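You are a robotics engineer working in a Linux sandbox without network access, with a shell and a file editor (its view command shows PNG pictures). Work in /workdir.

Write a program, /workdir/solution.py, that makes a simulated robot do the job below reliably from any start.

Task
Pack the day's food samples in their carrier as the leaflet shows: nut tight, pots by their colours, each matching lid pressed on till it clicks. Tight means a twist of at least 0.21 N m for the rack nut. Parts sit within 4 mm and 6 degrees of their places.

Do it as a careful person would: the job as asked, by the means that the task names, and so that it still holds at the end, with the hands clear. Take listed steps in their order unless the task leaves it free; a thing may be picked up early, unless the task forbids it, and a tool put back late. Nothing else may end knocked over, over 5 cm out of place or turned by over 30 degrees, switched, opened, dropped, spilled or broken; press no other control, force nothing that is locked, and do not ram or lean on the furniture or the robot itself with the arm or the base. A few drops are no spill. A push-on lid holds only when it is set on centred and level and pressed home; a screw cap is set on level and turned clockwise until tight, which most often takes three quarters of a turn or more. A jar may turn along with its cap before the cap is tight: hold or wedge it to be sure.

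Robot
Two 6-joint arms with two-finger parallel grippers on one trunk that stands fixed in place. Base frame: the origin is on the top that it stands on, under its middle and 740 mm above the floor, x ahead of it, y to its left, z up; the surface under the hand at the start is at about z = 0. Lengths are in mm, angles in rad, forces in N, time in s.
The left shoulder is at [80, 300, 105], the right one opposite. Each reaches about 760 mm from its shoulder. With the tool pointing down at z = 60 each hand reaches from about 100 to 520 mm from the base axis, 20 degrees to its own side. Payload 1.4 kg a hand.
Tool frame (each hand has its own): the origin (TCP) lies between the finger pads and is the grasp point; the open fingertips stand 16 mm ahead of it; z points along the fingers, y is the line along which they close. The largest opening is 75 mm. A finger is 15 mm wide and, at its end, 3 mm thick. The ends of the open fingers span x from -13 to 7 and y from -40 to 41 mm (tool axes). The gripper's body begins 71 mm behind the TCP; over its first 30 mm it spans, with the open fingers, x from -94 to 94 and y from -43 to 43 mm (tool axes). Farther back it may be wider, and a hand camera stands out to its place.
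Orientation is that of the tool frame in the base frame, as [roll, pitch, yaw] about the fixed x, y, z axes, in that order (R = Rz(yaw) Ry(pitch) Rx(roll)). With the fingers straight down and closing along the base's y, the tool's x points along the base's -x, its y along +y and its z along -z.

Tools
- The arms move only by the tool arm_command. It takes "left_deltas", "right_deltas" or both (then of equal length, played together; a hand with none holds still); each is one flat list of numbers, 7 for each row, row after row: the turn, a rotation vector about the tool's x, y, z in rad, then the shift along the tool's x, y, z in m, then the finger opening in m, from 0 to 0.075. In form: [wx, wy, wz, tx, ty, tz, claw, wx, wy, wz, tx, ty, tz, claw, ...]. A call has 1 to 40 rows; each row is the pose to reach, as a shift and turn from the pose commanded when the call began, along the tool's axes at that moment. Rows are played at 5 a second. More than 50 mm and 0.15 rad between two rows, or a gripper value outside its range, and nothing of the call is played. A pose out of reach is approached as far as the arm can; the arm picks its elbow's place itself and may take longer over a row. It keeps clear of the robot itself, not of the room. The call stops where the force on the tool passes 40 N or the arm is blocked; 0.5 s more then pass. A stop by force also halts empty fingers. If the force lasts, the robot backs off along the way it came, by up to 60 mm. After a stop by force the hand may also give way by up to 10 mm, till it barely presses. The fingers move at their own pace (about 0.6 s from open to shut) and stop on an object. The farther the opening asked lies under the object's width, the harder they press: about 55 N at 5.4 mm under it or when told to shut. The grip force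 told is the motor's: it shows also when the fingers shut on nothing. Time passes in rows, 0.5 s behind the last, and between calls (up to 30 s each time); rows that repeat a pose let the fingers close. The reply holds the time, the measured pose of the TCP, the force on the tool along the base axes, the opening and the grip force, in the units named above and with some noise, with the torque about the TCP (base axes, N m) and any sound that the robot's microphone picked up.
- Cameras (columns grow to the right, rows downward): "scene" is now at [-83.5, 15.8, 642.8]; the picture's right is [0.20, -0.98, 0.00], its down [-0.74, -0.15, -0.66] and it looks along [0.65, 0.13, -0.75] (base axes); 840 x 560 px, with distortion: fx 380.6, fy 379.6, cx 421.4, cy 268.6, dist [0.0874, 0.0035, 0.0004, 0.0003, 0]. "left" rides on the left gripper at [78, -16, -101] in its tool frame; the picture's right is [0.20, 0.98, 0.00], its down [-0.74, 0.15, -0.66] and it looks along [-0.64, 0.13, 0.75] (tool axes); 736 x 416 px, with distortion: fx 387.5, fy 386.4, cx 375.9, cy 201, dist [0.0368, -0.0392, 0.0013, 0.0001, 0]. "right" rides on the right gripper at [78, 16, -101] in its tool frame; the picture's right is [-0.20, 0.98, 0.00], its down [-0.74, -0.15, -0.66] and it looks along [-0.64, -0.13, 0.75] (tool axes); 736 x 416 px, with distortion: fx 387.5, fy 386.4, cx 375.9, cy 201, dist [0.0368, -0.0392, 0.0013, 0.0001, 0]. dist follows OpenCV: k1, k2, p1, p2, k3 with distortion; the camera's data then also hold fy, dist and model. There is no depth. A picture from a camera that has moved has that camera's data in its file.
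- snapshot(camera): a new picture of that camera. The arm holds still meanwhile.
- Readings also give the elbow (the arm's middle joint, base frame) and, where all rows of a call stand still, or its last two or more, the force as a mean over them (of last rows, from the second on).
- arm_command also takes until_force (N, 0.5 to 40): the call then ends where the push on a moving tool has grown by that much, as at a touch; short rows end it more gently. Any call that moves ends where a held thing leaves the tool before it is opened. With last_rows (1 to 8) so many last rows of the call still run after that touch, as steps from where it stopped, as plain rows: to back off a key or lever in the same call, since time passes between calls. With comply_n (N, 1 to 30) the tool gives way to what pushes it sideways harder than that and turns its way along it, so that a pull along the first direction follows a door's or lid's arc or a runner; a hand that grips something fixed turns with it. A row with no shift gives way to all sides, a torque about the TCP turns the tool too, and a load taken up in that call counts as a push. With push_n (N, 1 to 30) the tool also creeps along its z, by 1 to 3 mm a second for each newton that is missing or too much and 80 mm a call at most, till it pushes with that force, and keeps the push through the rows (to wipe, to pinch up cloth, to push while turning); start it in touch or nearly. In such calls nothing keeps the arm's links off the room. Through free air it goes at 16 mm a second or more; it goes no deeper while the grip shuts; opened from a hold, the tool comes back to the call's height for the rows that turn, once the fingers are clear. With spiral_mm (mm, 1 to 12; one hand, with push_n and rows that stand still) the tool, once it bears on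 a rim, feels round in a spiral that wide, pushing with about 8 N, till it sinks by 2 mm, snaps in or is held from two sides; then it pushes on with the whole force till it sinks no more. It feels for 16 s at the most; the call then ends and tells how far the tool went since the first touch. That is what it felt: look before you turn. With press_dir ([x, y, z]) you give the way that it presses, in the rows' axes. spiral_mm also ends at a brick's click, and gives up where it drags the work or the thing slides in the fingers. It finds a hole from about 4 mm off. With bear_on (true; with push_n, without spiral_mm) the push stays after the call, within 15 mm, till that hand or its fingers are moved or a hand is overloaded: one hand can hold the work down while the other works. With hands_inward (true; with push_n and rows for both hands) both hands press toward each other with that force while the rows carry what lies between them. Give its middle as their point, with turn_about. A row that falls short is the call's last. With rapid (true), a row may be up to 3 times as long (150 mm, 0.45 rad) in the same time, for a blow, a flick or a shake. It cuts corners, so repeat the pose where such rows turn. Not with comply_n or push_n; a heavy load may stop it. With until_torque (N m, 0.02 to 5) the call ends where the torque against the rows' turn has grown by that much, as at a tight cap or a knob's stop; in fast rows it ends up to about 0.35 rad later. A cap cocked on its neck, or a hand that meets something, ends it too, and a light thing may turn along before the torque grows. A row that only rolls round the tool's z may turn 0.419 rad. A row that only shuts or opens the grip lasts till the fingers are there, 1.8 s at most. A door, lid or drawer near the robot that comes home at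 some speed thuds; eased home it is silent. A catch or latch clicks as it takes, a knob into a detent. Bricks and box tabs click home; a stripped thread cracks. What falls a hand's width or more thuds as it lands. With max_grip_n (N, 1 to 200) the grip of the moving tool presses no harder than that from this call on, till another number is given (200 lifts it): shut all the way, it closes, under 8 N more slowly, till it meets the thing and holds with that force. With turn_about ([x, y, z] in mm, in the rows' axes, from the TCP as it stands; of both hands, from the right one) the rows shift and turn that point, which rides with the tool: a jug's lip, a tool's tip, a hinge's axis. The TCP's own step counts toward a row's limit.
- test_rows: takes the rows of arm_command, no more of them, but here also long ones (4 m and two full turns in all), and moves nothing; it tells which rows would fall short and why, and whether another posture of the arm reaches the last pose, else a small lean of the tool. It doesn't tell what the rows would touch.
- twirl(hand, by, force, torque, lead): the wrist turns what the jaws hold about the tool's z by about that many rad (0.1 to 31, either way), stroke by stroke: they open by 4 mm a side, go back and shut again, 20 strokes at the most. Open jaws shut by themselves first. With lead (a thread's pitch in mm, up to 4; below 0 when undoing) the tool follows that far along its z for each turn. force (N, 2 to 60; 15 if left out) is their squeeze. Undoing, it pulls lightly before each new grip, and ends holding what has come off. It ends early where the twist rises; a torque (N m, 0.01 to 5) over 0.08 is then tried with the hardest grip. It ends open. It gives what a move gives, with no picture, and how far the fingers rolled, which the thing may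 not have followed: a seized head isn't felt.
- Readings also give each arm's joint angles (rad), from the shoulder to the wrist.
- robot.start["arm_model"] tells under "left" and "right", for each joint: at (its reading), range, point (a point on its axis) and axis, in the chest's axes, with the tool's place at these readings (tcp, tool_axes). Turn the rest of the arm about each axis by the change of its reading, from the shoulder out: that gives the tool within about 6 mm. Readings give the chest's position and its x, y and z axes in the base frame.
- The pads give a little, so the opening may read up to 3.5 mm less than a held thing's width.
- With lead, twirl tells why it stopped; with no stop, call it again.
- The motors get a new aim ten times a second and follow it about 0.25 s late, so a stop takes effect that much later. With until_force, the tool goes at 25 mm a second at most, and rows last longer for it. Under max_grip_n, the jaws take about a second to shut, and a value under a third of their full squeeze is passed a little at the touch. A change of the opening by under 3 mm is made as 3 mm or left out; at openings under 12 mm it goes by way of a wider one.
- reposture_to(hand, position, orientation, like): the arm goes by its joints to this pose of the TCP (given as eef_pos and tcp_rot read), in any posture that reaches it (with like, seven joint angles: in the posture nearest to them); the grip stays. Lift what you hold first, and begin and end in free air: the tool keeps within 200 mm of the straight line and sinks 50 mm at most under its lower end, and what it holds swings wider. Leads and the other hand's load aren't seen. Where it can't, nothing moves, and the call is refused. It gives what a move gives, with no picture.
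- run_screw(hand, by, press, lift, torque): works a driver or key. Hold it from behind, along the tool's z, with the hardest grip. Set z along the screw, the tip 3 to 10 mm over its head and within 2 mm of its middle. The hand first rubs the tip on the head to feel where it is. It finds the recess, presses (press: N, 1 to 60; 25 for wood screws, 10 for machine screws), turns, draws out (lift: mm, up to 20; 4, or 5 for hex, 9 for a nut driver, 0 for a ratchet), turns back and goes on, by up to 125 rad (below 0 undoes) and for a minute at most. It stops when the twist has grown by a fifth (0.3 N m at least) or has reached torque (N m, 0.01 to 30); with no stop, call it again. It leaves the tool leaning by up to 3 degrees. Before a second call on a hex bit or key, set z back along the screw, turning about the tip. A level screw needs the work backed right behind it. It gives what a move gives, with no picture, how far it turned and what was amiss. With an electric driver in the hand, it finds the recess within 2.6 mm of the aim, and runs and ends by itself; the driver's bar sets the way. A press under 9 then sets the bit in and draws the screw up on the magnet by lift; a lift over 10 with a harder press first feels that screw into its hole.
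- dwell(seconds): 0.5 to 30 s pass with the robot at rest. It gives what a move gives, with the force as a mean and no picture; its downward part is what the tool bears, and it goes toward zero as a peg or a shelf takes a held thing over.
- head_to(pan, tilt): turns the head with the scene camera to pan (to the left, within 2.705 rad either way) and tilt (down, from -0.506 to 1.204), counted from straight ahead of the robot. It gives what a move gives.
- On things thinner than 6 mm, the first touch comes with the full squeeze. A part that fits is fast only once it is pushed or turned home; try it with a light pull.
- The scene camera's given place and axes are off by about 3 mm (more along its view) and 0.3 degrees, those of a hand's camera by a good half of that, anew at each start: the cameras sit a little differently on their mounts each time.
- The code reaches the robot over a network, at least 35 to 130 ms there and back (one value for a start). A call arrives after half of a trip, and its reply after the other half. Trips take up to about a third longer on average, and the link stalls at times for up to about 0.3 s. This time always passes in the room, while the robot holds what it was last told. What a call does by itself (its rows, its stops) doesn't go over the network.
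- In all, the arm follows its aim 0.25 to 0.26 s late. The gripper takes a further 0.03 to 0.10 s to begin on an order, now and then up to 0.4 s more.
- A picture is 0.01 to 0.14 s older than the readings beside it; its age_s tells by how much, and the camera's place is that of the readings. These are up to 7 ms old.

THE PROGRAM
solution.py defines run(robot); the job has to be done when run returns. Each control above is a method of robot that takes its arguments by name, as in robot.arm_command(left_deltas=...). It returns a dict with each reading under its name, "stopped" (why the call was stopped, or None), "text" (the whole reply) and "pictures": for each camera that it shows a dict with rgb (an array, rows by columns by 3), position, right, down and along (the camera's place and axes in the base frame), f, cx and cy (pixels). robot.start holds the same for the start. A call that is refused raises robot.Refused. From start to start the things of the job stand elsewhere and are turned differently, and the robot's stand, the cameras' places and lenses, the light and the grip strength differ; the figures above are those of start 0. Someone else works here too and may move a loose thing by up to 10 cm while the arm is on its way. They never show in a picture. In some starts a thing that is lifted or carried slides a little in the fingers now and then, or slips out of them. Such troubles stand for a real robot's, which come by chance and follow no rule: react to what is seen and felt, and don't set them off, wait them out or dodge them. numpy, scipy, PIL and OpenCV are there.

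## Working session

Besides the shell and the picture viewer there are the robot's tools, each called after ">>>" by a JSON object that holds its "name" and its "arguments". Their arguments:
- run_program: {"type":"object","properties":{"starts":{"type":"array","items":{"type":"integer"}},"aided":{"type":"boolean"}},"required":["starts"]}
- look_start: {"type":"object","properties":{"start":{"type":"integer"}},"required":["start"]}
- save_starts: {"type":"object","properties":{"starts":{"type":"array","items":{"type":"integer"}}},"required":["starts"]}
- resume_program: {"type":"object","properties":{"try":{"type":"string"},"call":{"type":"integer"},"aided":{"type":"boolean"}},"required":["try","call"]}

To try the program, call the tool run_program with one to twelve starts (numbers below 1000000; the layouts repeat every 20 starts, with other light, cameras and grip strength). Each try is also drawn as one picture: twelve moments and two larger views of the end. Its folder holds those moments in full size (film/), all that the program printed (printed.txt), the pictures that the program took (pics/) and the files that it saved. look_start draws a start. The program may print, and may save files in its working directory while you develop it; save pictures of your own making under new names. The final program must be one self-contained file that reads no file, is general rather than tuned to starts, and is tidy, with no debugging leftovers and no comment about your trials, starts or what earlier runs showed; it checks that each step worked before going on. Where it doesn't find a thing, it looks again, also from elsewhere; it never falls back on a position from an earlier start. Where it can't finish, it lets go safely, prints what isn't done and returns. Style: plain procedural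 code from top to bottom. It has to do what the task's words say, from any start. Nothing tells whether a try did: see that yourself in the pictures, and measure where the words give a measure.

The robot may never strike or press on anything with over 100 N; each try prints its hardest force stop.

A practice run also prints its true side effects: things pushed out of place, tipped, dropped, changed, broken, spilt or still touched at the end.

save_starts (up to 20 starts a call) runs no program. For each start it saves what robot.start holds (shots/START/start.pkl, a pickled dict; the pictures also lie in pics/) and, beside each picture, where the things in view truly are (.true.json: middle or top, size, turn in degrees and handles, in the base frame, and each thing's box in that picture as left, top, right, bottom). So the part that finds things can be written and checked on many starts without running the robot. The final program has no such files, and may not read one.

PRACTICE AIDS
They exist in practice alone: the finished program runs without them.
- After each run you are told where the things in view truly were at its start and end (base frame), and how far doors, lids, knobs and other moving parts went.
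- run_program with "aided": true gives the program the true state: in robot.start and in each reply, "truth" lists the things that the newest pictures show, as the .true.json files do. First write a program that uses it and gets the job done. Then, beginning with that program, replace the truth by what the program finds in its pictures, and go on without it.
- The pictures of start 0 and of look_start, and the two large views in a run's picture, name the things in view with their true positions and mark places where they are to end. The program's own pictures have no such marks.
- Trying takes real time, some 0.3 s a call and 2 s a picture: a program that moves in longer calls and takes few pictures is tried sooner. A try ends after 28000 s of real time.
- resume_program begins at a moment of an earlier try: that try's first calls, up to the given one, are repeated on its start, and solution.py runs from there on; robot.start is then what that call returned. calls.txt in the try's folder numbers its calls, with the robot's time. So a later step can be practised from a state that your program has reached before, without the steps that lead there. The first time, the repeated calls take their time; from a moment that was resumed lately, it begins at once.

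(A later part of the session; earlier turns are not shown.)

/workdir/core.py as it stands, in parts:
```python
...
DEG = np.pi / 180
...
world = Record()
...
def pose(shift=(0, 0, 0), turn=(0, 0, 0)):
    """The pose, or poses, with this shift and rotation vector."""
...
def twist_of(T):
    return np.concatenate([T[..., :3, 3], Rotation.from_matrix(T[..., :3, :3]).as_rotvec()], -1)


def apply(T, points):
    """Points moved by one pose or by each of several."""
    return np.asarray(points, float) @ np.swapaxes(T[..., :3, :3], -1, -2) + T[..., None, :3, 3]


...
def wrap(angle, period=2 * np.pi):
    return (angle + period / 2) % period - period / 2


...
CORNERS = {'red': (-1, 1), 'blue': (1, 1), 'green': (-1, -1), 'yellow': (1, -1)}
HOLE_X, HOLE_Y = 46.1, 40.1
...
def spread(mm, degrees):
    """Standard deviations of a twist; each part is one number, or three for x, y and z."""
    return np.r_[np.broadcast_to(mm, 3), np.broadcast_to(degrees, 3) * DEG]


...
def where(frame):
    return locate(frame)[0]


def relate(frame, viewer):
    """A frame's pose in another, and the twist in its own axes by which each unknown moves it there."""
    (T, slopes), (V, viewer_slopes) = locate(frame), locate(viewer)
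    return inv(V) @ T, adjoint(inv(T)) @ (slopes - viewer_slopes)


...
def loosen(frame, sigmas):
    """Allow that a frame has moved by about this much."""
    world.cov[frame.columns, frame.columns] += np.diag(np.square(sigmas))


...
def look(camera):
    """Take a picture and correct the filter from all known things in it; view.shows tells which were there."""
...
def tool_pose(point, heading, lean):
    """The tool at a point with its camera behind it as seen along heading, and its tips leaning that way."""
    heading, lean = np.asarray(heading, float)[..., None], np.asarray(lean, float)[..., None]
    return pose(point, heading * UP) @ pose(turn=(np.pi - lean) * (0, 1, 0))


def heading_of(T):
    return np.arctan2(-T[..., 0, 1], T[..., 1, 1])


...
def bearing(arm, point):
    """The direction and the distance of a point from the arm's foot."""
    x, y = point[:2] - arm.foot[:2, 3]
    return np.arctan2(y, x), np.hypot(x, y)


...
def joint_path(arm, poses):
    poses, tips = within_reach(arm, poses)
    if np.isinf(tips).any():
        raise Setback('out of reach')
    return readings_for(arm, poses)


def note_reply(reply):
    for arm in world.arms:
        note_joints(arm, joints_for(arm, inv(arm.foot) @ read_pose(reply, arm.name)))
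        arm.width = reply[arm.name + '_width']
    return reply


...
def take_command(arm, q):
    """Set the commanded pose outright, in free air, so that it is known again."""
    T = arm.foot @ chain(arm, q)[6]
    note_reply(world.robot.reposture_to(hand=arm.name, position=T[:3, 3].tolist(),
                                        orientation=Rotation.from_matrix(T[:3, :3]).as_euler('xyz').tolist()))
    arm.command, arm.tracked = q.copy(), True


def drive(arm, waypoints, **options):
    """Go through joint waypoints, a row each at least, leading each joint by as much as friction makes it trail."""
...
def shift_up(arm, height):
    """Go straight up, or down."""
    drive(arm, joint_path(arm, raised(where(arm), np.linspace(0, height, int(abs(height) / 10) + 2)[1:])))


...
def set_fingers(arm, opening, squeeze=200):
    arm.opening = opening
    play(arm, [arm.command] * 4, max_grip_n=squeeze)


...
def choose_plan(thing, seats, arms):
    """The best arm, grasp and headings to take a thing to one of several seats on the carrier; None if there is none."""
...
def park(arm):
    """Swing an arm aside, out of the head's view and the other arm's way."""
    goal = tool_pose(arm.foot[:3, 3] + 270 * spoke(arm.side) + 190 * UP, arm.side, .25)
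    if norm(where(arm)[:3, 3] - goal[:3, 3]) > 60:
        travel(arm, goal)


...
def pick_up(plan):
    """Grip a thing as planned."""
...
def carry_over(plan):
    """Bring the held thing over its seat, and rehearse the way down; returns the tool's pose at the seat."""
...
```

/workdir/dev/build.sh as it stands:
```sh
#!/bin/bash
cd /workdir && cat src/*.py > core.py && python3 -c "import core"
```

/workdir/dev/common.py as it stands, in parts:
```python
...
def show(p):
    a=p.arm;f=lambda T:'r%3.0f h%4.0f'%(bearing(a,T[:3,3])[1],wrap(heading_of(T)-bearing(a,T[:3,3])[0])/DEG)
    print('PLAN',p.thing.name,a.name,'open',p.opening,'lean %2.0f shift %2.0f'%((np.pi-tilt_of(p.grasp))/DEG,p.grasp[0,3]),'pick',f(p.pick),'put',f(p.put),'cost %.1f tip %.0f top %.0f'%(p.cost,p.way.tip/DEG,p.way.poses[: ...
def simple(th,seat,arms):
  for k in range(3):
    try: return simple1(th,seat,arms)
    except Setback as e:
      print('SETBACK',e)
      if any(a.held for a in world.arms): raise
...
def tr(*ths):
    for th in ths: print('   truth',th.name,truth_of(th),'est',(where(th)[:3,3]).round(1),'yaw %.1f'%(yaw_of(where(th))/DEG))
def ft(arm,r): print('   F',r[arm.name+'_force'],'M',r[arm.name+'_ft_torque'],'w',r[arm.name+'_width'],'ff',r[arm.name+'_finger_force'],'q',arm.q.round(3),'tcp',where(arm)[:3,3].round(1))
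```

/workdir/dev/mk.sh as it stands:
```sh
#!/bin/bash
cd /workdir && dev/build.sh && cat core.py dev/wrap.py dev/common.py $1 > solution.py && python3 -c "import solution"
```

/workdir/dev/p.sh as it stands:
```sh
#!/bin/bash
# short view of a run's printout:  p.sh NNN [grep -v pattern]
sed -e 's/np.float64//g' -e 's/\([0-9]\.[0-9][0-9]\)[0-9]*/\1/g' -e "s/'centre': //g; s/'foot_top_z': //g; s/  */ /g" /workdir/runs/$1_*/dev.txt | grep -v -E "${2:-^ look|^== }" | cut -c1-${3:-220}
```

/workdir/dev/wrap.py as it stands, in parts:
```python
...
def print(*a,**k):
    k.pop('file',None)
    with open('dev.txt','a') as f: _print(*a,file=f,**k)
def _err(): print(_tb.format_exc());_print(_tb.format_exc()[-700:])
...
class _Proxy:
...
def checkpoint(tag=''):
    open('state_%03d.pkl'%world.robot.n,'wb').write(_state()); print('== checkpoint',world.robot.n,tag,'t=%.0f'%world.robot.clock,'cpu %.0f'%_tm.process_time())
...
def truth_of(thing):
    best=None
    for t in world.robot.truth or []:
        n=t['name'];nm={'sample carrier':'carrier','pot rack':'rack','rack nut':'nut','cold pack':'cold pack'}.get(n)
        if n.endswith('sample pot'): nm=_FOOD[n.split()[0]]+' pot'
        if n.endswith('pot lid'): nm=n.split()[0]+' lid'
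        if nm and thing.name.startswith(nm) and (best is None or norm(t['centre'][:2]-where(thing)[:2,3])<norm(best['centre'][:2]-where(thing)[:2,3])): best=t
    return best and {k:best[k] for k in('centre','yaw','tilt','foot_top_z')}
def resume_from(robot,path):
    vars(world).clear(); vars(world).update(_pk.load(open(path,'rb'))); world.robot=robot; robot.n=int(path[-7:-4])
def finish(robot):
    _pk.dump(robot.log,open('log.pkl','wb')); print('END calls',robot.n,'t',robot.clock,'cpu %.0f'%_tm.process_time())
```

>>> {"name": "resume_program", "arguments": {"try": "014_start0", "call": 115, "aided": true}}

```text
start 0: the program ran to its end; ended at 805 s after 131 calls; force stops 0; side effects: none; picture: runs/015_start0/film.png
truly, at the start (base frame, mm): sample carrier middle [282.0, 60.0, 53.0], turned -82.0 degrees; cold pack middle [253.0, 309.0, 15.0], turned -92.0 degrees; cold pack middle [325.0, 306.0, 15.0], turned -92.0 degrees; pot rack middle [441.0, 311.0, 33.0], turned 85.0 degrees; lentil sample pot middle [381.0, -260.0, 37.0], turned -92.0 degrees; omelette sample pot middle [254.0, -176.0, 37.0], turned -92.0 degrees; salad sample pot middle [384.0, -180.0, 37.0], turned -92.0 degrees; custard sample pot middle [251.0, -256.0, 37.0], turned -92.0 degrees; rack nut middle [237.0, -108.0, 11.0], turned -100.0 degrees; red pot lid middle [320.0, -138.0, 10.0], turned -92.0 degrees; blue pot lid middle [455.0, -133.0, 10.0], turned -92.0 degrees; green pot lid middle [451.0, -263.0, 10.0], turned -92.0 degrees; yellow pot lid middle [317.0, -223.0, 10.0], turned -92.0 degrees; cold pack tray middle [365.0, 305.0, 6.0], turned -92.0 degrees; sample pot tray middle [358.0, -189.0, 5.0], turned -92.0 degrees; red napkin middle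 [323.0, -445.0, 25.0], its own corners [[270.0, -353.0, 6.0], [270.0, -498.0, 7.0], [350.0, -537.0, 49.0], [384.0, -357.0, 6.0]], 35% lying open
truly, at the end (base frame, mm): sample carrier middle [282.0, 61.0, 53.0], turned -82.0 degrees; cold pack middle [242.0, 55.0, 21.0], turned -82.0 degrees; cold pack middle [321.0, 66.0, 21.0], turned 98.0 degrees; pot rack middle [281.0, 61.0, 71.0], turned 98.0 degrees; lentil sample pot middle [381.0, -260.0, 37.0], turned -92.0 degrees; omelette sample pot middle [254.0, -176.0, 37.0], turned -92.0 degrees; salad sample pot middle [384.0, -180.0, 37.0], turned -92.0 degrees; custard sample pot middle [251.0, -256.0, 37.0], turned -92.0 degrees; rack nut middle [282.0, 61.0, 98.0], turned -132.0 degrees; red pot lid middle [320.0, -138.0, 10.0], turned -92.0 degrees; blue pot lid middle [455.0, -133.0, 10.0], turned -92.0 degrees; green pot lid middle [451.0, -263.0, 10.0], turned -92.0 degrees; yellow pot lid middle [317.0, -223.0, 10.0], turned -92.0 degrees; red napkin middle [323.0, -445.0, 25.0], its own corners [[270.0, -353.0, 6.0], [270.0, -498.0, 7.0], [350.0, -537.0, 49.0], [384.0, -357.0, 6.0]], 35% lying open; cane basket middle [295.0, -428.0, 20.0], turned -90.0 degrees; sample pot tray middle [358.0, -189.0, 5.0], turned -92.0 degrees
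```

```bash
cd /workdir && dev/p.sh 015 'zzz' 260; cat runs/015_start0/printed.txt
```

```text
 F [0.9, 0.4, 5.4] M [0.19, 0.03, -0.05] w 25.9 ff 32.9 q [-0.71 0.3 1.26 1.57 0.02 -0.87] tcp [283.7 60. 118.3]
 look 117 left: rack 0.94/0.5 0.2,0.0 | rlid 0.81/0.3 0.1,0.0 | blid 0.98/0.9 0.3,0.0 | !!nut 0.44/0.7 0.0,0.0 | ptray 1.00/0.3 0.1,0.0
nut z [98.0, 113.0] yaw -101.0 tilt 0 | carrier [282.0, 60.0] yaw -82.0
 look 120 left: rack 0.95/0.5 0.2,0.0 | blid 0.98/0.9 0.2,0.0 | !!nut 0.53/1.0 0.0,0.0 | ptray 0.96/0.3 0.1,0.0
nut z [98.0, 112.0] yaw -101.0 tilt 0 | carrier [282.0, 60.0] yaw -82.0 ((0.07), (7.57), (0.01))
 look 122 left: rack 0.96/0.5 0.5,0.1 | !!nut 0.48/1.0 0.0,0.0
 at start miss [ 0.6 0.2 -1.1] ((0.10), (7.61), (0.01))
 F [-0.1, 0.6, -0.8] M [-0.04, -0.02, -0.06] w 42.2 ff 0.0 q [-0.68 0.2 1.44 1.5 0.02 -1.61] tcp [285.4 60.3 104.7]
 F [-0.4, 0.0, 0.2] M [-0.08, -0.07, 0.04] w 26.6 ff 26.6 q [-0.95 0.2 1.45 1.5 0.03 1.59] tcp [284.5 60.1 104.1]
 turned -199.04 miss [-0.4 -0. -1.7]
 look 127 left: rack 0.86/0.5 0.4,0.1 | bpot 0.94/0.4 0.6,0.1 | ypot 1.00/0.3 0.2,0.1 | rlid 0.98/1.0 0.0,0.0 | ylid 1.00/1.0 0.1,0.0 | nut 0.68/1.0 1.0,0.9
0 nut z [98.0, 112.0] yaw 63.0 tilt 0 | carrier [282.0, 60.0] yaw -82.0
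== checkpoint 127 stroke t=363 cpu 4
 look 130 left: rack 0.98/0.5 0.3,0.1 | nut 0.63/1.0 1.4,0.8
 at start miss [-0.5 0.6 -1. ] ((0.20), (7.18), (0.00))
 F [1.7, -1.6, 1.5] M [0.03, 0.03, -0.04] w 41.4 ff 0.0 q [-0.68 0.2 1.45 1.5 0.01 -1.61] tcp [284.8 60.7 104.8]
 F [-0.6, -0.4, -0.1] M [-0.12, -0.09, 0.04] w 26.6 ff 25.9 q [-0.95 0.19 1.45 1.5 0.03 1.59] tcp [284.8 60.2 104.2]
 turned -198.99 miss [-0.5 0.2 -1.6]
 look 135 left: rack 0.88/0.5 0.3,0.1 | bpot 0.87/0.4 0.5,0.0 | ypot 0.94/0.3 0.1,0.0 | rlid 0.98/1.0 0.0,0.0 | ylid 1.00/1.0 0.0,0.0 | nut 0.71/1.0 0.7,0.0
1 nut z [97.0, 111.0] yaw -137.0 tilt 0 | carrier [282.0, 60.0] yaw -82.0
== checkpoint 135 stroke t=394 cpu 6
 look 138 left: rack 0.98/0.5 0.2,0.1 | !!nut 0.60/1.0 0.0,0.0
 at start miss [-0.3 0.3 -0.9] ((0.22), (6.46), (0.00))
 F [0.3, 0.2, 0.0] M [0.0, -0.01, -0.06] w 41.8 ff 0.1 q [-0.68 0.19 1.45 1.5 0.01 -1.61] tcp [284.8 60.5 103.9]
 F [0.8, -2.3, 0.0] M [-0.17, -0.15, 0.09] w 26.6 ff 25.8 q [-0.95 0.2 1.44 1.5 0.03 1.59] tcp [284.4 59.9 103.4]
 turned -198.64 miss [-0.6 -0.3 -1.5]
 look 143 left: rack 0.88/0.5 0.5,0.1 | bpot 0.90/0.4 0.8,0.1 | rlid 0.98/1.0 0.0,0.0 | ylid 1.00/1.0 0.0,0.0 | nut 0.61/1.0 0.7,0.0
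2 nut z [96.0, 110.0] yaw 27.0 tilt 0 | carrier [282.0, 60.0] yaw -82.0
== checkpoint 143 stroke t=423 cpu 8
 look 146 left: rack 0.95/0.5 0.3,0.1 | !!nut 0.58/1.0 0.0,0.0
 at start miss [-0.9 -0.3 -0.1] ((0.23), (5.78), (0.00))
 F [-0.7, -0.4, -0.1] M [-0.05, 0.0, -0.01] w 41.4 ff 0.1 q [-0.68 0.19 1.46 1.49 0.02 -1.61] tcp [284.2 60. 103.7]
 F [0.9, -2.5, 0.2] M [0.01, 0.05, 0.08] w 26.6 ff 26.2 q [-0.95 0.19 1.45 1.49 0.02 1.6 ] tcp [285.1 60.4 103.3]
 turned -199.12 miss [ 0. 0.1 -0.5]
 look 151 left: rack 0.89/0.5 0.2,0.0 | bpot 0.83/0.4 0.2,0.0 | rlid 0.98/1.0 0.1,0.0 | ylid 0.98/1.0 0.0,0.0 | nut 0.68/1.0 0.7,0.0
3 nut z [96.0, 110.0] yaw -173.0 tilt 0 | carrier [282.0, 60.0] yaw -82.0
== checkpoint 151 stroke t=453 cpu 9
 look 154 left: rack 0.97/0.5 0.7,0.1 | nut 0.61/1.0 0.1,0.0
 at start miss [-0.6 0.8 -0.6] ((0.22), (4.95), (0.00))
 F [0.0, 0.4, -0.4] M [-0.01, 0.01, -0.04] w 41.8 ff 0.1 q [-0.68 0.19 1.46 1.49 0.02 -1.61] tcp [284.4 60.9 103.3]
 F [0.2, -1.0, 0.6] M [-0.13, -0.12, 0.05] w 26.6 ff 27.0 q [-0.95 0.2 1.45 1.5 0.03 1.59] tcp [284.5 59.9 102.8]
 turned -199.17 miss [-0.5 -0.3 -1.1]
 look 159 left: rack 0.88/0.5 0.3,0.2 | bpot 0.87/0.4 0.8,0.0 | rlid 0.98/1.0 0.0,0.0 | ylid 1.00/1.0 0.0,0.0 | nut 0.65/1.0 0.5,0.0
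4 nut z [95.0, 109.0] yaw -10.0 tilt 0 | carrier [282.0, 60.0] yaw -82.0
== checkpoint 159 stroke t=483 cpu 11
 look 162 left: rack 0.96/0.5 0.3,0.1 | !!nut 0.53/1.0 0.0,0.0
 at start miss [-0.9 -0.1 -0.2] ((0.21), (4.40), (0.00))
 F [0.3, 0.1, -0.9] M [-0.03, 0.01, -0.05] w 41.4 ff 0.1 q [-0.68 0.19 1.46 1.49 0.02 -1.61] tcp [284.3 60.1 102.6]
 F [0.9, -1.4, 1.0] M [-0.16, -0.08, 0.1] w 26.6 ff 26.1 q [-0.95 0.2 1.45 1.49 0.02 1.59] tcp [285.2 60.5 102.1]
 turned -198.90 miss [-0. 0.3 -0.7]
 look 167 left: rack 0.87/0.5 0.4,0.0 | bpot 0.89/0.3 0.2,0.0 | rlid 0.98/1.0 0.1,0.0 | ylid 1.00/1.0 0.0,0.0 | nut 0.62/1.0 0.7,0.0
5 nut z [94.0, 108.0] yaw 151.0 tilt 0 | carrier [282.0, 60.0] yaw -82.0
== checkpoint 167 stroke t=513 cpu 12
 look 170 left: rack 0.96/0.5 0.4,0.0 | nut 0.61/1.0 0.1,0.0
 at start miss [-0.5 0.5 -0.5] ((0.21), (3.60), (0.00))
 F [0.3, 0.4, -0.8] M [-0.04, 0.02, -0.04] w 41.8 ff 0.1 q [-0.68 0.2 1.46 1.49 0.02 -1.61] tcp [284.5 60.8 101.4]
 F [0.3, -0.8, -0.4] M [-0.2, -0.15, 0.08] w 26.6 ff 25.5 q [-0.95 0.19 1.46 1.48 0.03 1.59] tcp [284.5 60. 100.8]
 turned -199.02 miss [-0.5 -0.2 -1. ]
 look 175 left: rack 0.88/0.5 0.3,0.1 | bpot 0.86/0.4 0.5,0.0 | rlid 0.98/1.0 0.0,0.0 | ylid 1.00/1.0 0.0,0.0 | !!nut 0.57/1.0 0.0,0.0
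6 nut z [94.0, 108.0] yaw -46.0 tilt 0 | carrier [282.0, 60.0] yaw -82.0
== checkpoint 175 stroke t=542 cpu 13
 look 178 left: rack 0.97/0.5 0.7,0.1 | !!nut 0.55/1.0 0.0,0.0
 at start miss [-1. 0.1 -0.7] ((0.21), (3.60), (0.00))
 F [-0.9, 0.8, -1.7] M [-0.03, -0.06, -0.07] w 41.8 ff 0.0 q [-0.68 0.2 1.46 1.49 0.02 -1.61] tcp [284.1 60.3 101.1]
 F [-0.8, 0.3, -0.9] M [-0.03, -0.08, 0.08] w 26.6 ff 25.7 q [-0.95 0.19 1.46 1.48 0.02 1.6 ] tcp [285.3 60.9 100.4]
 turned -199.22 miss [ 0.1 0.7 -1.4]
 look 183 left: rack 0.89/0.5 0.5,0.2 | bpot 0.90/0.4 0.4,0.0 | rlid 0.98/1.0 0.2,0.0 | ylid 1.00/1.0 0.0,0.0 | nut 0.60/1.0 1.3,0.0
7 nut z [93.0, 107.0] yaw 114.0 tilt 0 | carrier [282.0, 60.0] yaw -82.0
== checkpoint 183 stroke t=572 cpu 15
 look 186 left: rack 0.95/0.5 0.5,0.1 | !!nut 0.60/1.0 0.0,0.0
 at start miss [-0.4 0.6 0.1] ((0.21), (2.27), (0.00))
 F [-0.5, 0.4, 0.9] M [-0.03, -0.02, -0.03] w 41.8 ff 0.0 q [-0.68 0.19 1.47 1.48 0.02 -1.62] tcp [284.6 61. 101. ]
 F [0.5, -2.4, 0.1] M [0.09, 0.11, 0.06] w 26.6 ff 26.2 q [-0.95 0.19 1.46 1.48 0.03 1.6 ] tcp [284.5 59.9 100.5]
 turned -199.37 miss [-0.6 -0.4 -0.4]
 look 191 left: rack 0.89/0.5 0.5,0.2 | bpot 0.83/0.4 0.5,0.0 | rlid 0.98/1.0 0.1,0.0 | ylid 1.00/1.0 0.0,0.0 | !!nut 0.60/1.0 0.0,0.0
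8 nut z [92.0, 106.0] yaw -84.0 tilt 0 | carrier [282.0, 60.0] yaw -82.0
== checkpoint 191 stroke t=602 cpu 16
 look 194 left: rack 0.95/0.5 0.6,0.1 | nut 0.60/1.0 0.7,0.0
 at start miss [-0.5 -0.3 -0.1] ((0.21), (1.53), (0.00))
 F [0.5, 0.5, 0.7] M [0.01, -0.02, -0.04] w 41.8 ff 0.0 q [-0.69 0.2 1.46 1.48 0.02 -1.61] tcp [284.6 59.8 99.7]
 F [2.7, -1.3, 0.7] M [0.05, 0.11, 0.06] w 26.6 ff 27.1 q [-0.95 0.2 1.47 1.48 0.02 1.6 ] tcp [284.9 60.2 99. ]
 turned -199.13 miss [-0.1 -0. -0.9]
 look 199 left: rack 0.90/0.5 0.2,0.1 | bpot 0.93/0.3 0.2,0.0 | rlid 0.98/1.0 0.0,0.0 | ylid 1.00/1.0 0.0,0.0 | nut 0.73/1.0 0.6,0.0
9 nut z [92.0, 106.0] yaw 77.0 tilt 0 | carrier [282.0, 60.0] yaw -82.0
== checkpoint 199 stroke t=631 cpu 18
 look 202 left: rack 0.97/0.5 0.2,0.0 | nut 0.63/1.0 0.1,0.0
 at start miss [ 0.1 0.3 -0.5] ((0.22), (0.87), (0.00))
 F [1.0, -0.9, -0.4] M [0.0, -0.02, -0.04] w 41.4 ff 0.2 q [-0.68 0.2 1.47 1.48 0.02 -1.61] tcp [285.2 60.4 99.4]
 F [-0.5, 0.5, 0.0] M [-0.23, -0.09, 0.18] w 26.3 ff 27.2 q [-0.95 0.19 1.47 1.47 0.03 1.58] tcp [284. 60.1 99.1]
 turned -198.37 miss [-1.1 -0.1 -0.8]
 look 207 left: rack 0.90/0.5 0.3,0.1 | bpot 0.86/0.3 0.5,0.0 | rlid 0.98/1.0 0.0,0.0 | ylid 1.00/1.0 0.1,0.0 | nut 0.63/0.8 0.5,0.0
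10 nut z [91.0, 105.0] yaw -110.0 tilt 0 | carrier [282.0, 60.0] yaw -82.0
== checkpoint 207 stroke t=662 cpu 20
 look 210 left: rack 0.96/0.5 0.2,0.0 | nut 0.64/0.8 0.1,0.0
 at start miss [-1.3 0.6 -0.9] ((0.22), (0.32), (0.00))
 F [0.6, 0.7, -0.7] M [-0.01, 0.03, -0.04] w 42.2 ff 0.0 q [-0.68 0.2 1.47 1.48 0.02 -1.62] tcp [283.8 60.8 98. ]
 F [1.0, -1.4, -0.2] M [0.09, 0.11, 0.34] w 27.0 ff 30.8 q [-0.95 0.2 1.47 1.47 0.03 1.56] tcp [284.1 59.9 98.2]
 turned -197.10 miss [-1. -0.3 -0.7]
 look 215 left: rack 0.89/0.5 0.4,0.2 | bpot 0.81/0.3 1.1,0.0 | rlid 0.98/1.0 0.1,0.0 | ylid 1.00/1.0 0.0,0.0 | nut 0.73/0.8 0.1,0.0
11 nut z [91.0, 105.0] yaw -126.0 tilt 0 | carrier [282.0, 60.0] yaw -82.0
== checkpoint 215 stroke t=692 cpu 21
 look 218 left: rack 0.97/0.5 0.4,0.0 | !!nut 0.59/0.8 0.0,0.0
 at start miss [-1.7 -0.4 0.2] ((0.23), (0.33), (0.00))
 F [0.5, 0.6, -0.6] M [-0.02, -0.02, -0.03] w 42.2 ff 0.1 q [-0.69 0.2 1.47 1.48 0.02 -1.62] tcp [283.6 60. 99.1]
 F [-2.0, -0.1, 0.1] M [0.02, -0.02, 0.42] w 27.0 ff 32.0 q [-0.94 0.19 1.47 1.47 0.04 1.56] tcp [284.4 60.4 98.9]
 turned -196.66 miss [-0.9 -0.1 0. ]
 look 223 left: rack 0.85/0.5 0.4,0.1 | bpot 0.93/0.3 0.8,0.1 | rlid 0.98/1.0 0.1,0.0 | ylid 1.00/1.0 0.0,0.0 | nut 0.71/0.8 0.1,0.0
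12 nut z [91.0, 105.0] yaw -128.0 tilt 0 | carrier [282.0, 60.0] yaw -82.0
== checkpoint 223 stroke t=722 cpu 23
 look 226 left: rack 0.96/0.5 0.2,0.0 | nut 0.65/0.8 0.1,0.0
 at start miss [-0.6 0.3 0. ] ((0.24), (0.26), (0.00))
 F [1.9, -0.3, 0.6] M [0.0, 0.01, -0.1] w 42.2 ff 0.0 q [-0.68 0.2 1.47 1.48 0.02 -1.61] tcp [284.6 60.8 98.9]
 F [-0.5, 0.2, 0.2] M [0.03, 0.01, 0.46] w 27.0 ff 31.2 q [-0.95 0.19 1.47 1.47 0.03 1.55] tcp [284.2 60.2 98.8]
 turned -196.34 miss [-1. -0.4 -0. ]
 look 231 left: rack 0.88/0.5 0.5,0.2 | bpot 0.83/0.3 0.7,0.0 | rlid 1.00/1.0 0.1,0.0 | ylid 1.00/1.0 0.0,0.0 | nut 0.73/0.8 0.1,0.0
13 nut z [91.0, 105.0] yaw -130.0 tilt 0 | carrier [282.0, 61.0] yaw -82.0
== checkpoint 231 stroke t=751 cpu 25
 look 234 left: rack 0.95/0.5 0.3,0.1 | !!nut 0.59/0.8 0.0,0.0
 at start miss [-0.2 0.1 0.2] ((0.25), (0.37), (0.00))
 F [0.7, -0.3, 1.6] M [0.03, -0.01, -0.08] w 42.2 ff 0.1 q [-0.68 0.2 1.47 1.48 0.01 -1.61] tcp [285. 60.4 99. ]
 F [0.1, 0.0, -0.2] M [0.14, 0.1, 0.45] w 27.0 ff 30.7 q [-0.95 0.19 1.47 1.46 0.03 1.55] tcp [284.2 60. 98.8]
 turned -196.60 miss [-1.1 -0.3 -0. ]
 look 239 left: rack 0.87/0.5 0.2,0.1 | bpot 0.88/0.3 0.5,0.0 | rlid 0.98/1.0 0.1,0.0 | ylid 1.00/1.0 0.0,0.0 | nut 0.74/0.8 0.2,0.1
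14 nut z [91.0, 105.0] yaw -131.0 tilt 0 | carrier [282.0, 61.0] yaw -82.0
== checkpoint 239 stroke t=780 cpu 26
 look 242 left: rack 0.95/0.5 0.6,0.0 | nut 0.61/0.8 0.1,0.0
 at start miss [-1.3 0.6 0.4] ((0.25), (0.29), (0.00))
 F [-0.6, -0.1, 0.2] M [-0.02, -0.02, -0.02] w 41.8 ff 0.1 q [-0.68 0.19 1.47 1.48 0.01 -1.61] tcp [284. 61.2 99.2]
 [244 arm_command t=803] stopped in row 29 (left hand): the held thing left the tool; the commanded pose is now the measured one | stopped in row 29 (left hand): the held thing left the tool; the commanded pose is now the measured one
 F [0.1, -0.6, -2.3] M [0.0, -0.01, 0.06] w 0.0 ff 42.2 q [-0.84 0.38 1.21 1.47 0.04 0.13] tcp [294.8 44.5 99.5]
 turned -108.96 miss [ 9.5 -16.1 0.6]
 look 246 left: rack 0.97/0.4 0.4,0.2 | bpot 0.89/1.0 0.9,0.1 | ypot 0.83/0.4 0.1,0.0 | blid 1.00/1.0 0.1,0.0 | ylid 1.00/0.3 0.1,0.0 | nut 0.70/0.8 0.1,0.1 | ptray 1.00/0.4 0.8,0.1
15 nut z [91.0, 105.0] yaw -132.0 tilt 0 | carrier [282.0, 61.0] yaw -82.0
== checkpoint 246 stroke t=804 cpu 27
END calls 246 t 804.4 cpu 27
```

```bash
cd /workdir
cat > dev/x7.py <<'E'
def nutrow():
    t=truth_of(world.nut);c=truth_of(world.carrier)
    return 'nut z %s yaw %s tilt %s | carrier %s yaw %s'%(t and t['foot_top_z'],t and t['yaw'],t and t['tilt'],c and c['centre'][:2],c and c['yaw'])
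def run(robot):
    robot=_Proxy(robot)
    try:
        resume_from(robot,'/workdir/runs/015_start0/state_199.pkl')
        th=world.nut;seat=pose((0,0,91));arm=world.left
        z=91.
        def poses(hs):
            c=apply(where(world.carrier),[(0,0,z+8)])[0]
            return tool_pose(c,bearing(arm,c)[0]+hs,0)
        now=wrap(heading_of(where(arm))-bearing(arm,where(arm)[:3,3])[0])
        for k in range(2):
            hs=np.arange(100,-101,-6)*DEG
            now=wrap(heading_of(where(arm))-bearing(arm,where(arm)[:3,3])[0])
            r=drive(arm,joint_path(arm,poses(np.linspace(now,hs[0],int(abs(now-hs[0])/.1)+2))))
            if not arm.tracked: take_command(arm,arm.command)
            set_fingers(arm,0,200)
            if k==0:
                h0=heading_of(where(arm))
                r=drive(arm,joint_path(arm,poses(hs)),until_torque=.08);ft(arm,r)
                print(' turned',wrap(heading_of(where(arm))-h0)/DEG)
                set_fingers(arm,42);look(arm.camera);print(nutrow())
        h=100
        for k in range(14):
            h-=6
            r=drive(arm,joint_path(arm,poses(np.array([h+3,h])*DEG)));ft(arm,r)
            r=note_reply(robot.dwell(seconds=.6));print('    mean',r['left_ft_torque'], 'heading',wrap(heading_of(where(arm))-bearing(arm,where(arm)[:3,3])[0])/DEG)
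            loosen(world.carrier,spread((1,1,0),(0,0,2)))
            look(arm.camera);print(k,nutrow())
    except Exception: _err()
    finish(robot)
E
dev/mk.sh dev/x7.py
```

```text
(no output)
```

>>> {"name": "resume_program", "arguments": {"try": "015_start0", "call": 199, "aided": true}}

```text
start 0: the program ran to its end; ended at 713 s after 49 calls; force stops 0; side effects: rack nut is still touched; picture: runs/016_start0/film.png
truly, at the start (base frame, mm): sample carrier middle [282.0, 60.0, 53.0], turned -82.0 degrees; cold pack middle [253.0, 309.0, 15.0], turned -92.0 degrees; cold pack middle [325.0, 306.0, 15.0], turned -92.0 degrees; pot rack middle [441.0, 311.0, 33.0], turned 85.0 degrees; lentil sample pot middle [381.0, -260.0, 37.0], turned -92.0 degrees; omelette sample pot middle [254.0, -176.0, 37.0], turned -92.0 degrees; salad sample pot middle [384.0, -180.0, 37.0], turned -92.0 degrees; custard sample pot middle [251.0, -256.0, 37.0], turned -92.0 degrees; rack nut middle [237.0, -108.0, 11.0], turned -100.0 degrees; red pot lid middle [320.0, -138.0, 10.0], turned -92.0 degrees; blue pot lid middle [455.0, -133.0, 10.0], turned -92.0 degrees; green pot lid middle [451.0, -263.0, 10.0], turned -92.0 degrees; yellow pot lid middle [317.0, -223.0, 10.0], turned -92.0 degrees; cold pack tray middle [365.0, 305.0, 6.0], turned -92.0 degrees; sample pot tray middle [358.0, -189.0, 5.0], turned -92.0 degrees; red napkin middle [323.0, -445.0, 25.0], its own corners [[270.0, -353.0, 6.0], [270.0, -498.0, 7.0], [350.0, -537.0, 49.0], [384.0, -357.0, 6.0]], 35% lying open
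truly, at the end (base frame, mm): sample carrier middle [282.0, 61.0, 53.0], turned -82.0 degrees; cold pack middle [242.0, 55.0, 21.0], turned -82.0 degrees; cold pack middle [321.0, 66.0, 21.0], turned 98.0 degrees; pot rack middle [282.0, 61.0, 70.0], turned 98.0 degrees; lentil sample pot middle [381.0, -260.0, 37.0], turned -92.0 degrees; omelette sample pot middle [254.0, -176.0, 37.0], turned -92.0 degrees; salad sample pot middle [384.0, -180.0, 37.0], turned -92.0 degrees; custard sample pot middle [251.0, -256.0, 37.0], turned -92.0 degrees; rack nut middle [282.0, 61.0, 98.0], turned -145.0 degrees; red pot lid middle [320.0, -138.0, 10.0], turned -92.0 degrees; blue pot lid middle [455.0, -133.0, 10.0], turned -92.0 degrees; green pot lid middle [451.0, -263.0, 10.0], turned -92.0 degrees; yellow pot lid middle [317.0, -223.0, 10.0], turned -92.0 degrees; red napkin middle [323.0, -445.0, 25.0], its own corners [[270.0, -353.0, 6.0], [270.0, -498.0, 7.0], [350.0, -537.0, 49.0], [384.0, -357.0, 6.0]], 35% lying open; cane basket middle [295.0, -428.0, 20.0], turned -90.0 degrees; sample pot tray middle [358.0, -189.0, 5.0], turned -92.0 degrees
```

```bash
cd /workdir && dev/p.sh 016 '^ look' 200
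```

```text
 F [0.4, -1.6, -0.5] M [-0.17, -0.1, 0.38] w 26.6 ff 55.5 q [-0.95 0.2 1.46 1.47 0.02 1.52] tcp [284.9 60.4 98.5]
 turned 164.90
nut z [91.0, 105.0] yaw -118.0 tilt 0 | carrier [282.0, 60.0] yaw -82.0
 F [-1.6, -0.9, 0.5] M [-0.05, -0.26, 0.43] w 26.6 ff 54.8 q [-0.68 0.21 1.46 1.48 0.02 -1.55] tcp [284.4 59.8 98.3]
 mean [-0.1, 0.03, 0.37] heading 96.28
0 nut z [91.0, 105.0] yaw -121.0 tilt 0 | carrier [282.0, 60.0] yaw -82.0
 F [-3.0, 2.0, -0.4] M [-0.17, -0.25, 0.61] w 26.6 ff 54.9 q [-0.68 0.23 1.44 1.48 0.02 -1.47] tcp [284.1 60.3 98. ]
 mean [0.05, 0.03, 0.52] heading 91.45
1 nut z [91.0, 105.0] yaw -126.0 tilt 0 | carrier [282.0, 61.0] yaw -82.0
 F [-4.8, -0.5, 0.2] M [0.2, -0.03, 0.68] w 26.6 ff 55.2 q [-0.68 0.24 1.42 1.49 0.02 -1.38] tcp [284.3 60.8 98.2]
 mean [-0.31, -0.17, 0.66] heading 85.94
2 nut z [91.0, 105.0] yaw -131.0 tilt 0 | carrier [282.0, 61.0] yaw -82.0
 F [-2.3, 0.3, -0.1] M [-0.15, -0.04, 0.77] w 26.6 ff 55.1 q [-0.69 0.26 1.4 1.49 0.03 -1.29] tcp [284.3 60.3 98.2]
 mean [0.3, 0.22, 0.56] heading 80.31
3 nut z [91.0, 105.0] yaw -134.0 tilt 0 | carrier [282.0, 61.0] yaw -82.0
 F [-2.0, 0.9, 0.3] M [0.29, 0.13, 0.62] w 26.6 ff 54.6 q [-0.69 0.28 1.38 1.5 0.02 -1.18] tcp [284.8 60.9 98.3]
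 mean [-0.09, -0.11, 0.63] heading 74.21
4 nut z [91.0, 105.0] yaw -135.0 tilt 0 | carrier [282.0, 61.0] yaw -82.0
 F [-2.7, 0.5, 0.0] M [0.0, -0.17, 0.55] w 26.6 ff 55.3 q [-0.69 0.29 1.35 1.5 0.02 -1.07] tcp [286.1 60.9 98.5]
 mean [-0.03, -0.03, 0.51] heading 67.41
5 nut z [91.0, 105.0] yaw -135.0 tilt 0 | carrier [282.0, 61.0] yaw -82.0
 F [-0.3, 1.1, -0.1] M [0.18, 0.27, 0.22] w 25.9 ff 55.1 q [-0.7 0.31 1.33 1.5 0.02 -0.95] tcp [287.4 61.1 98.1]
 mean [-0.04, 0.02, 0.27] heading 60.01
6 nut z [91.0, 105.0] yaw -135.0 tilt 0 | carrier [282.0, 61.0] yaw -82.0
 F [-3.3, 3.9, -0.7] M [-0.3, 0.01, 0.51] w 25.5 ff 55.2 q [-0.71 0.32 1.31 1.51 0.01 -0.87] tcp [287.3 61.2 98.4]
 mean [0.24, 0.2, 0.44] heading 55.08
7 nut z [91.0, 105.0] yaw -136.0 tilt 0 | carrier [282.0, 61.0] yaw -82.0
 F [-0.4, -0.1, -0.7] M [0.18, -0.1, 0.81] w 25.5 ff 54.2 q [-0.72 0.34 1.29 1.52 0.02 -0.81] tcp [288. 60.7 98.7]
 mean [0.39, 0.07, 0.73] heading 51.14
8 nut z [91.0, 105.0] yaw -137.0 tilt 0 | carrier [282.0, 61.0] yaw -82.0
 F [-1.0, 1.9, 0.0] M [-0.07, -0.06, 0.96] w 25.9 ff 55.6 q [-0.72 0.34 1.28 1.51 0.02 -0.73] tcp [288.2 60.7 98.5]
 mean [0.11, 0.08, 0.88] heading 45.78
9 nut z [91.0, 105.0] yaw -141.0 tilt 0 | carrier [282.0, 61.0] yaw -82.0
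 F [0.4, 1.8, 0.5] M [-0.2, 0.09, 1.07] w 26.3 ff 54.9 q [-0.73 0.36 1.27 1.52 0.02 -0.63] tcp [288.6 60.6 98.3]
 mean [0.12, -0.01, 0.97] heading 39.98
10 nut z [91.0, 105.0] yaw -143.0 tilt 0 | carrier [282.0, 61.0] yaw -82.0
 F [0.0, 1.0, 0.4] M [0.15, 0.09, 0.83] w 26.6 ff 54.8 q [-0.75 0.36 1.25 1.51 0.01 -0.53] tcp [289.7 59.6 98.3]
 mean [0.07, 0.1, 0.78] heading 33.20
11 nut z [91.0, 105.0] yaw -144.0 tilt 0 | carrier [282.0, 61.0] yaw -82.0
 F [-1.4, 1.8, -0.3] M [0.2, -0.06, 0.33] w 25.9 ff 54.8 q [-0.77 0.37 1.24 1.5 0.01 -0.38] tcp [291. 58.3 98.5]
 mean [-0.07, 0.03, 0.27] heading 23.82
12 nut z [91.0, 105.0] yaw -144.0 tilt 0 | carrier [282.0, 61.0] yaw -82.0
 F [0.0, -0.3, 0.0] M [0.13, -0.06, 0.42] w 25.2 ff 55.0 q [-0.78 0.38 1.23 1.5 0.01 -0.3 ] tcp [291.9 56.1 98.6]
 mean [0.2, 0.04, 0.46] heading 18.82
13 nut z [91.0, 105.0] yaw -145.0 tilt 0 | carrier [282.0, 61.0] yaw -82.0
END calls 248 t 712.8 cpu 11
```

```bash
cd /workdir
cat > dev/x8.py <<'E'
def run(robot):
    robot=_Proxy(robot)
    try:
        resume_from(robot,'/workdir/runs/015_start0/state_215.pkl')
        arm=world.left;shift_up(arm,30)
        C=where(world.carrier);far=lambda a,s:-bearing(a,(C@s)[:3,3])[1]
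        seat=lambda c,z:pose((CORNERS[c][0]*HOLE_X,CORNERS[c][1]*HOLE_Y,z))
        for c in sorted(CORNERS,key=lambda c:far(world.right,seat(c,0))):
            simple(world.pots[c],seat(c,32),world.arms)
        c='red';th=world.lids[c]
        p=choose_plan(th,[seat(c,90)],world.arms);show(p);arm=p.arm
        park(world.left if arm is world.right else world.right)
        pick_up(p);print('  gripped',arm.width,twist_of(p.grasp@th.T)/spread(1,1));checkpoint('gripped')
        p.seat=relate(world.pots[c],world.carrier)[0]@pose((0,0,58))
        T=carry_over(p);print('  in hand',twist_of(p.grasp@th.T)/spread(1,1));tr(th,world.pots[c]);checkpoint('over')
    except Exception: _err()
    finish(robot)
E
dev/mk.sh dev/x8.py
```

```text
(no output)
```

>>> {"name": "resume_program", "arguments": {"try": "015_start0", "call": 215, "aided": true}}

```text
start 0: the program ran to its end; ended at 1019 s after 120 calls; force stops 0; side effects: lentil lid is still touched; picture: runs/017_start0/film.png
truly, at the start (base frame, mm): sample carrier middle [282.0, 60.0, 53.0], turned -82.0 degrees; cold pack middle [253.0, 309.0, 15.0], turned -92.0 degrees; cold pack middle [325.0, 306.0, 15.0], turned -92.0 degrees; pot rack middle [441.0, 311.0, 33.0], turned 85.0 degrees; lentil sample pot middle [381.0, -260.0, 37.0], turned -92.0 degrees; omelette sample pot middle [254.0, -176.0, 37.0], turned -92.0 degrees; salad sample pot middle [384.0, -180.0, 37.0], turned -92.0 degrees; custard sample pot middle [251.0, -256.0, 37.0], turned -92.0 degrees; rack nut middle [237.0, -108.0, 11.0], turned -100.0 degrees; red pot lid middle [320.0, -138.0, 10.0], turned -92.0 degrees; blue pot lid middle [455.0, -133.0, 10.0], turned -92.0 degrees; green pot lid middle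 [451.0, -263.0, 10.0], turned -92.0 degrees; yellow pot lid middle [317.0, -223.0, 10.0], turned -92.0 degrees; cold pack tray middle [365.0, 305.0, 6.0], turned -92.0 degrees; sample pot tray middle [358.0, -189.0, 5.0], turned -92.0 degrees; red napkin middle [323.0, -445.0, 25.0], its own corners [[270.0, -353.0, 6.0], [270.0, -498.0, 7.0], [350.0, -537.0, 49.0], [384.0, -357.0, 6.0]], 35% lying open
truly, at the end (base frame, mm): sample carrier middle [282.0, 60.0, 53.0], turned -82.0 degrees; cold pack middle [242.0, 55.0, 21.0], turned -82.0 degrees; cold pack middle [321.0, 66.0, 21.0], turned 98.0 degrees; pot rack middle [281.0, 61.0, 71.0], turned 98.0 degrees; lentil sample pot middle [315.0, 112.0, 65.0], turned -41.0 degrees; omelette sample pot middle [328.0, 22.0, 65.0], turned -114.0 degrees; salad sample pot middle [237.0, 100.0, 65.0], turned -5.0 degrees; custard sample pot middle [249.0, 9.0, 65.0], turned -46.0 degrees; rack nut middle [282.0, 60.0, 98.0], turned -126.0 degrees; red pot lid middle [315.0, 112.0, 111.0], turned -73.0 degrees; blue pot lid middle [455.0, -133.0, 10.0], turned -92.0 degrees; green pot lid middle [451.0, -263.0, 10.0], turned -92.0 degrees; yellow pot lid middle [317.0, -223.0, 10.0], turned -92.0 degrees; red napkin middle [323.0, -445.0, 25.0], its own corners [[270.0, -353.0, 6.0], [270.0, -498.0, 7.0], [350.0, -537.0, 49.0], [384.0, -357.0, 6.0]], 35% lying open; cane basket middle [295.0, -428.0, 20.0], turned -90.0 degrees; cold pack tray middle [365.0, 305.0, 6.0], turned -92.0 degrees
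```

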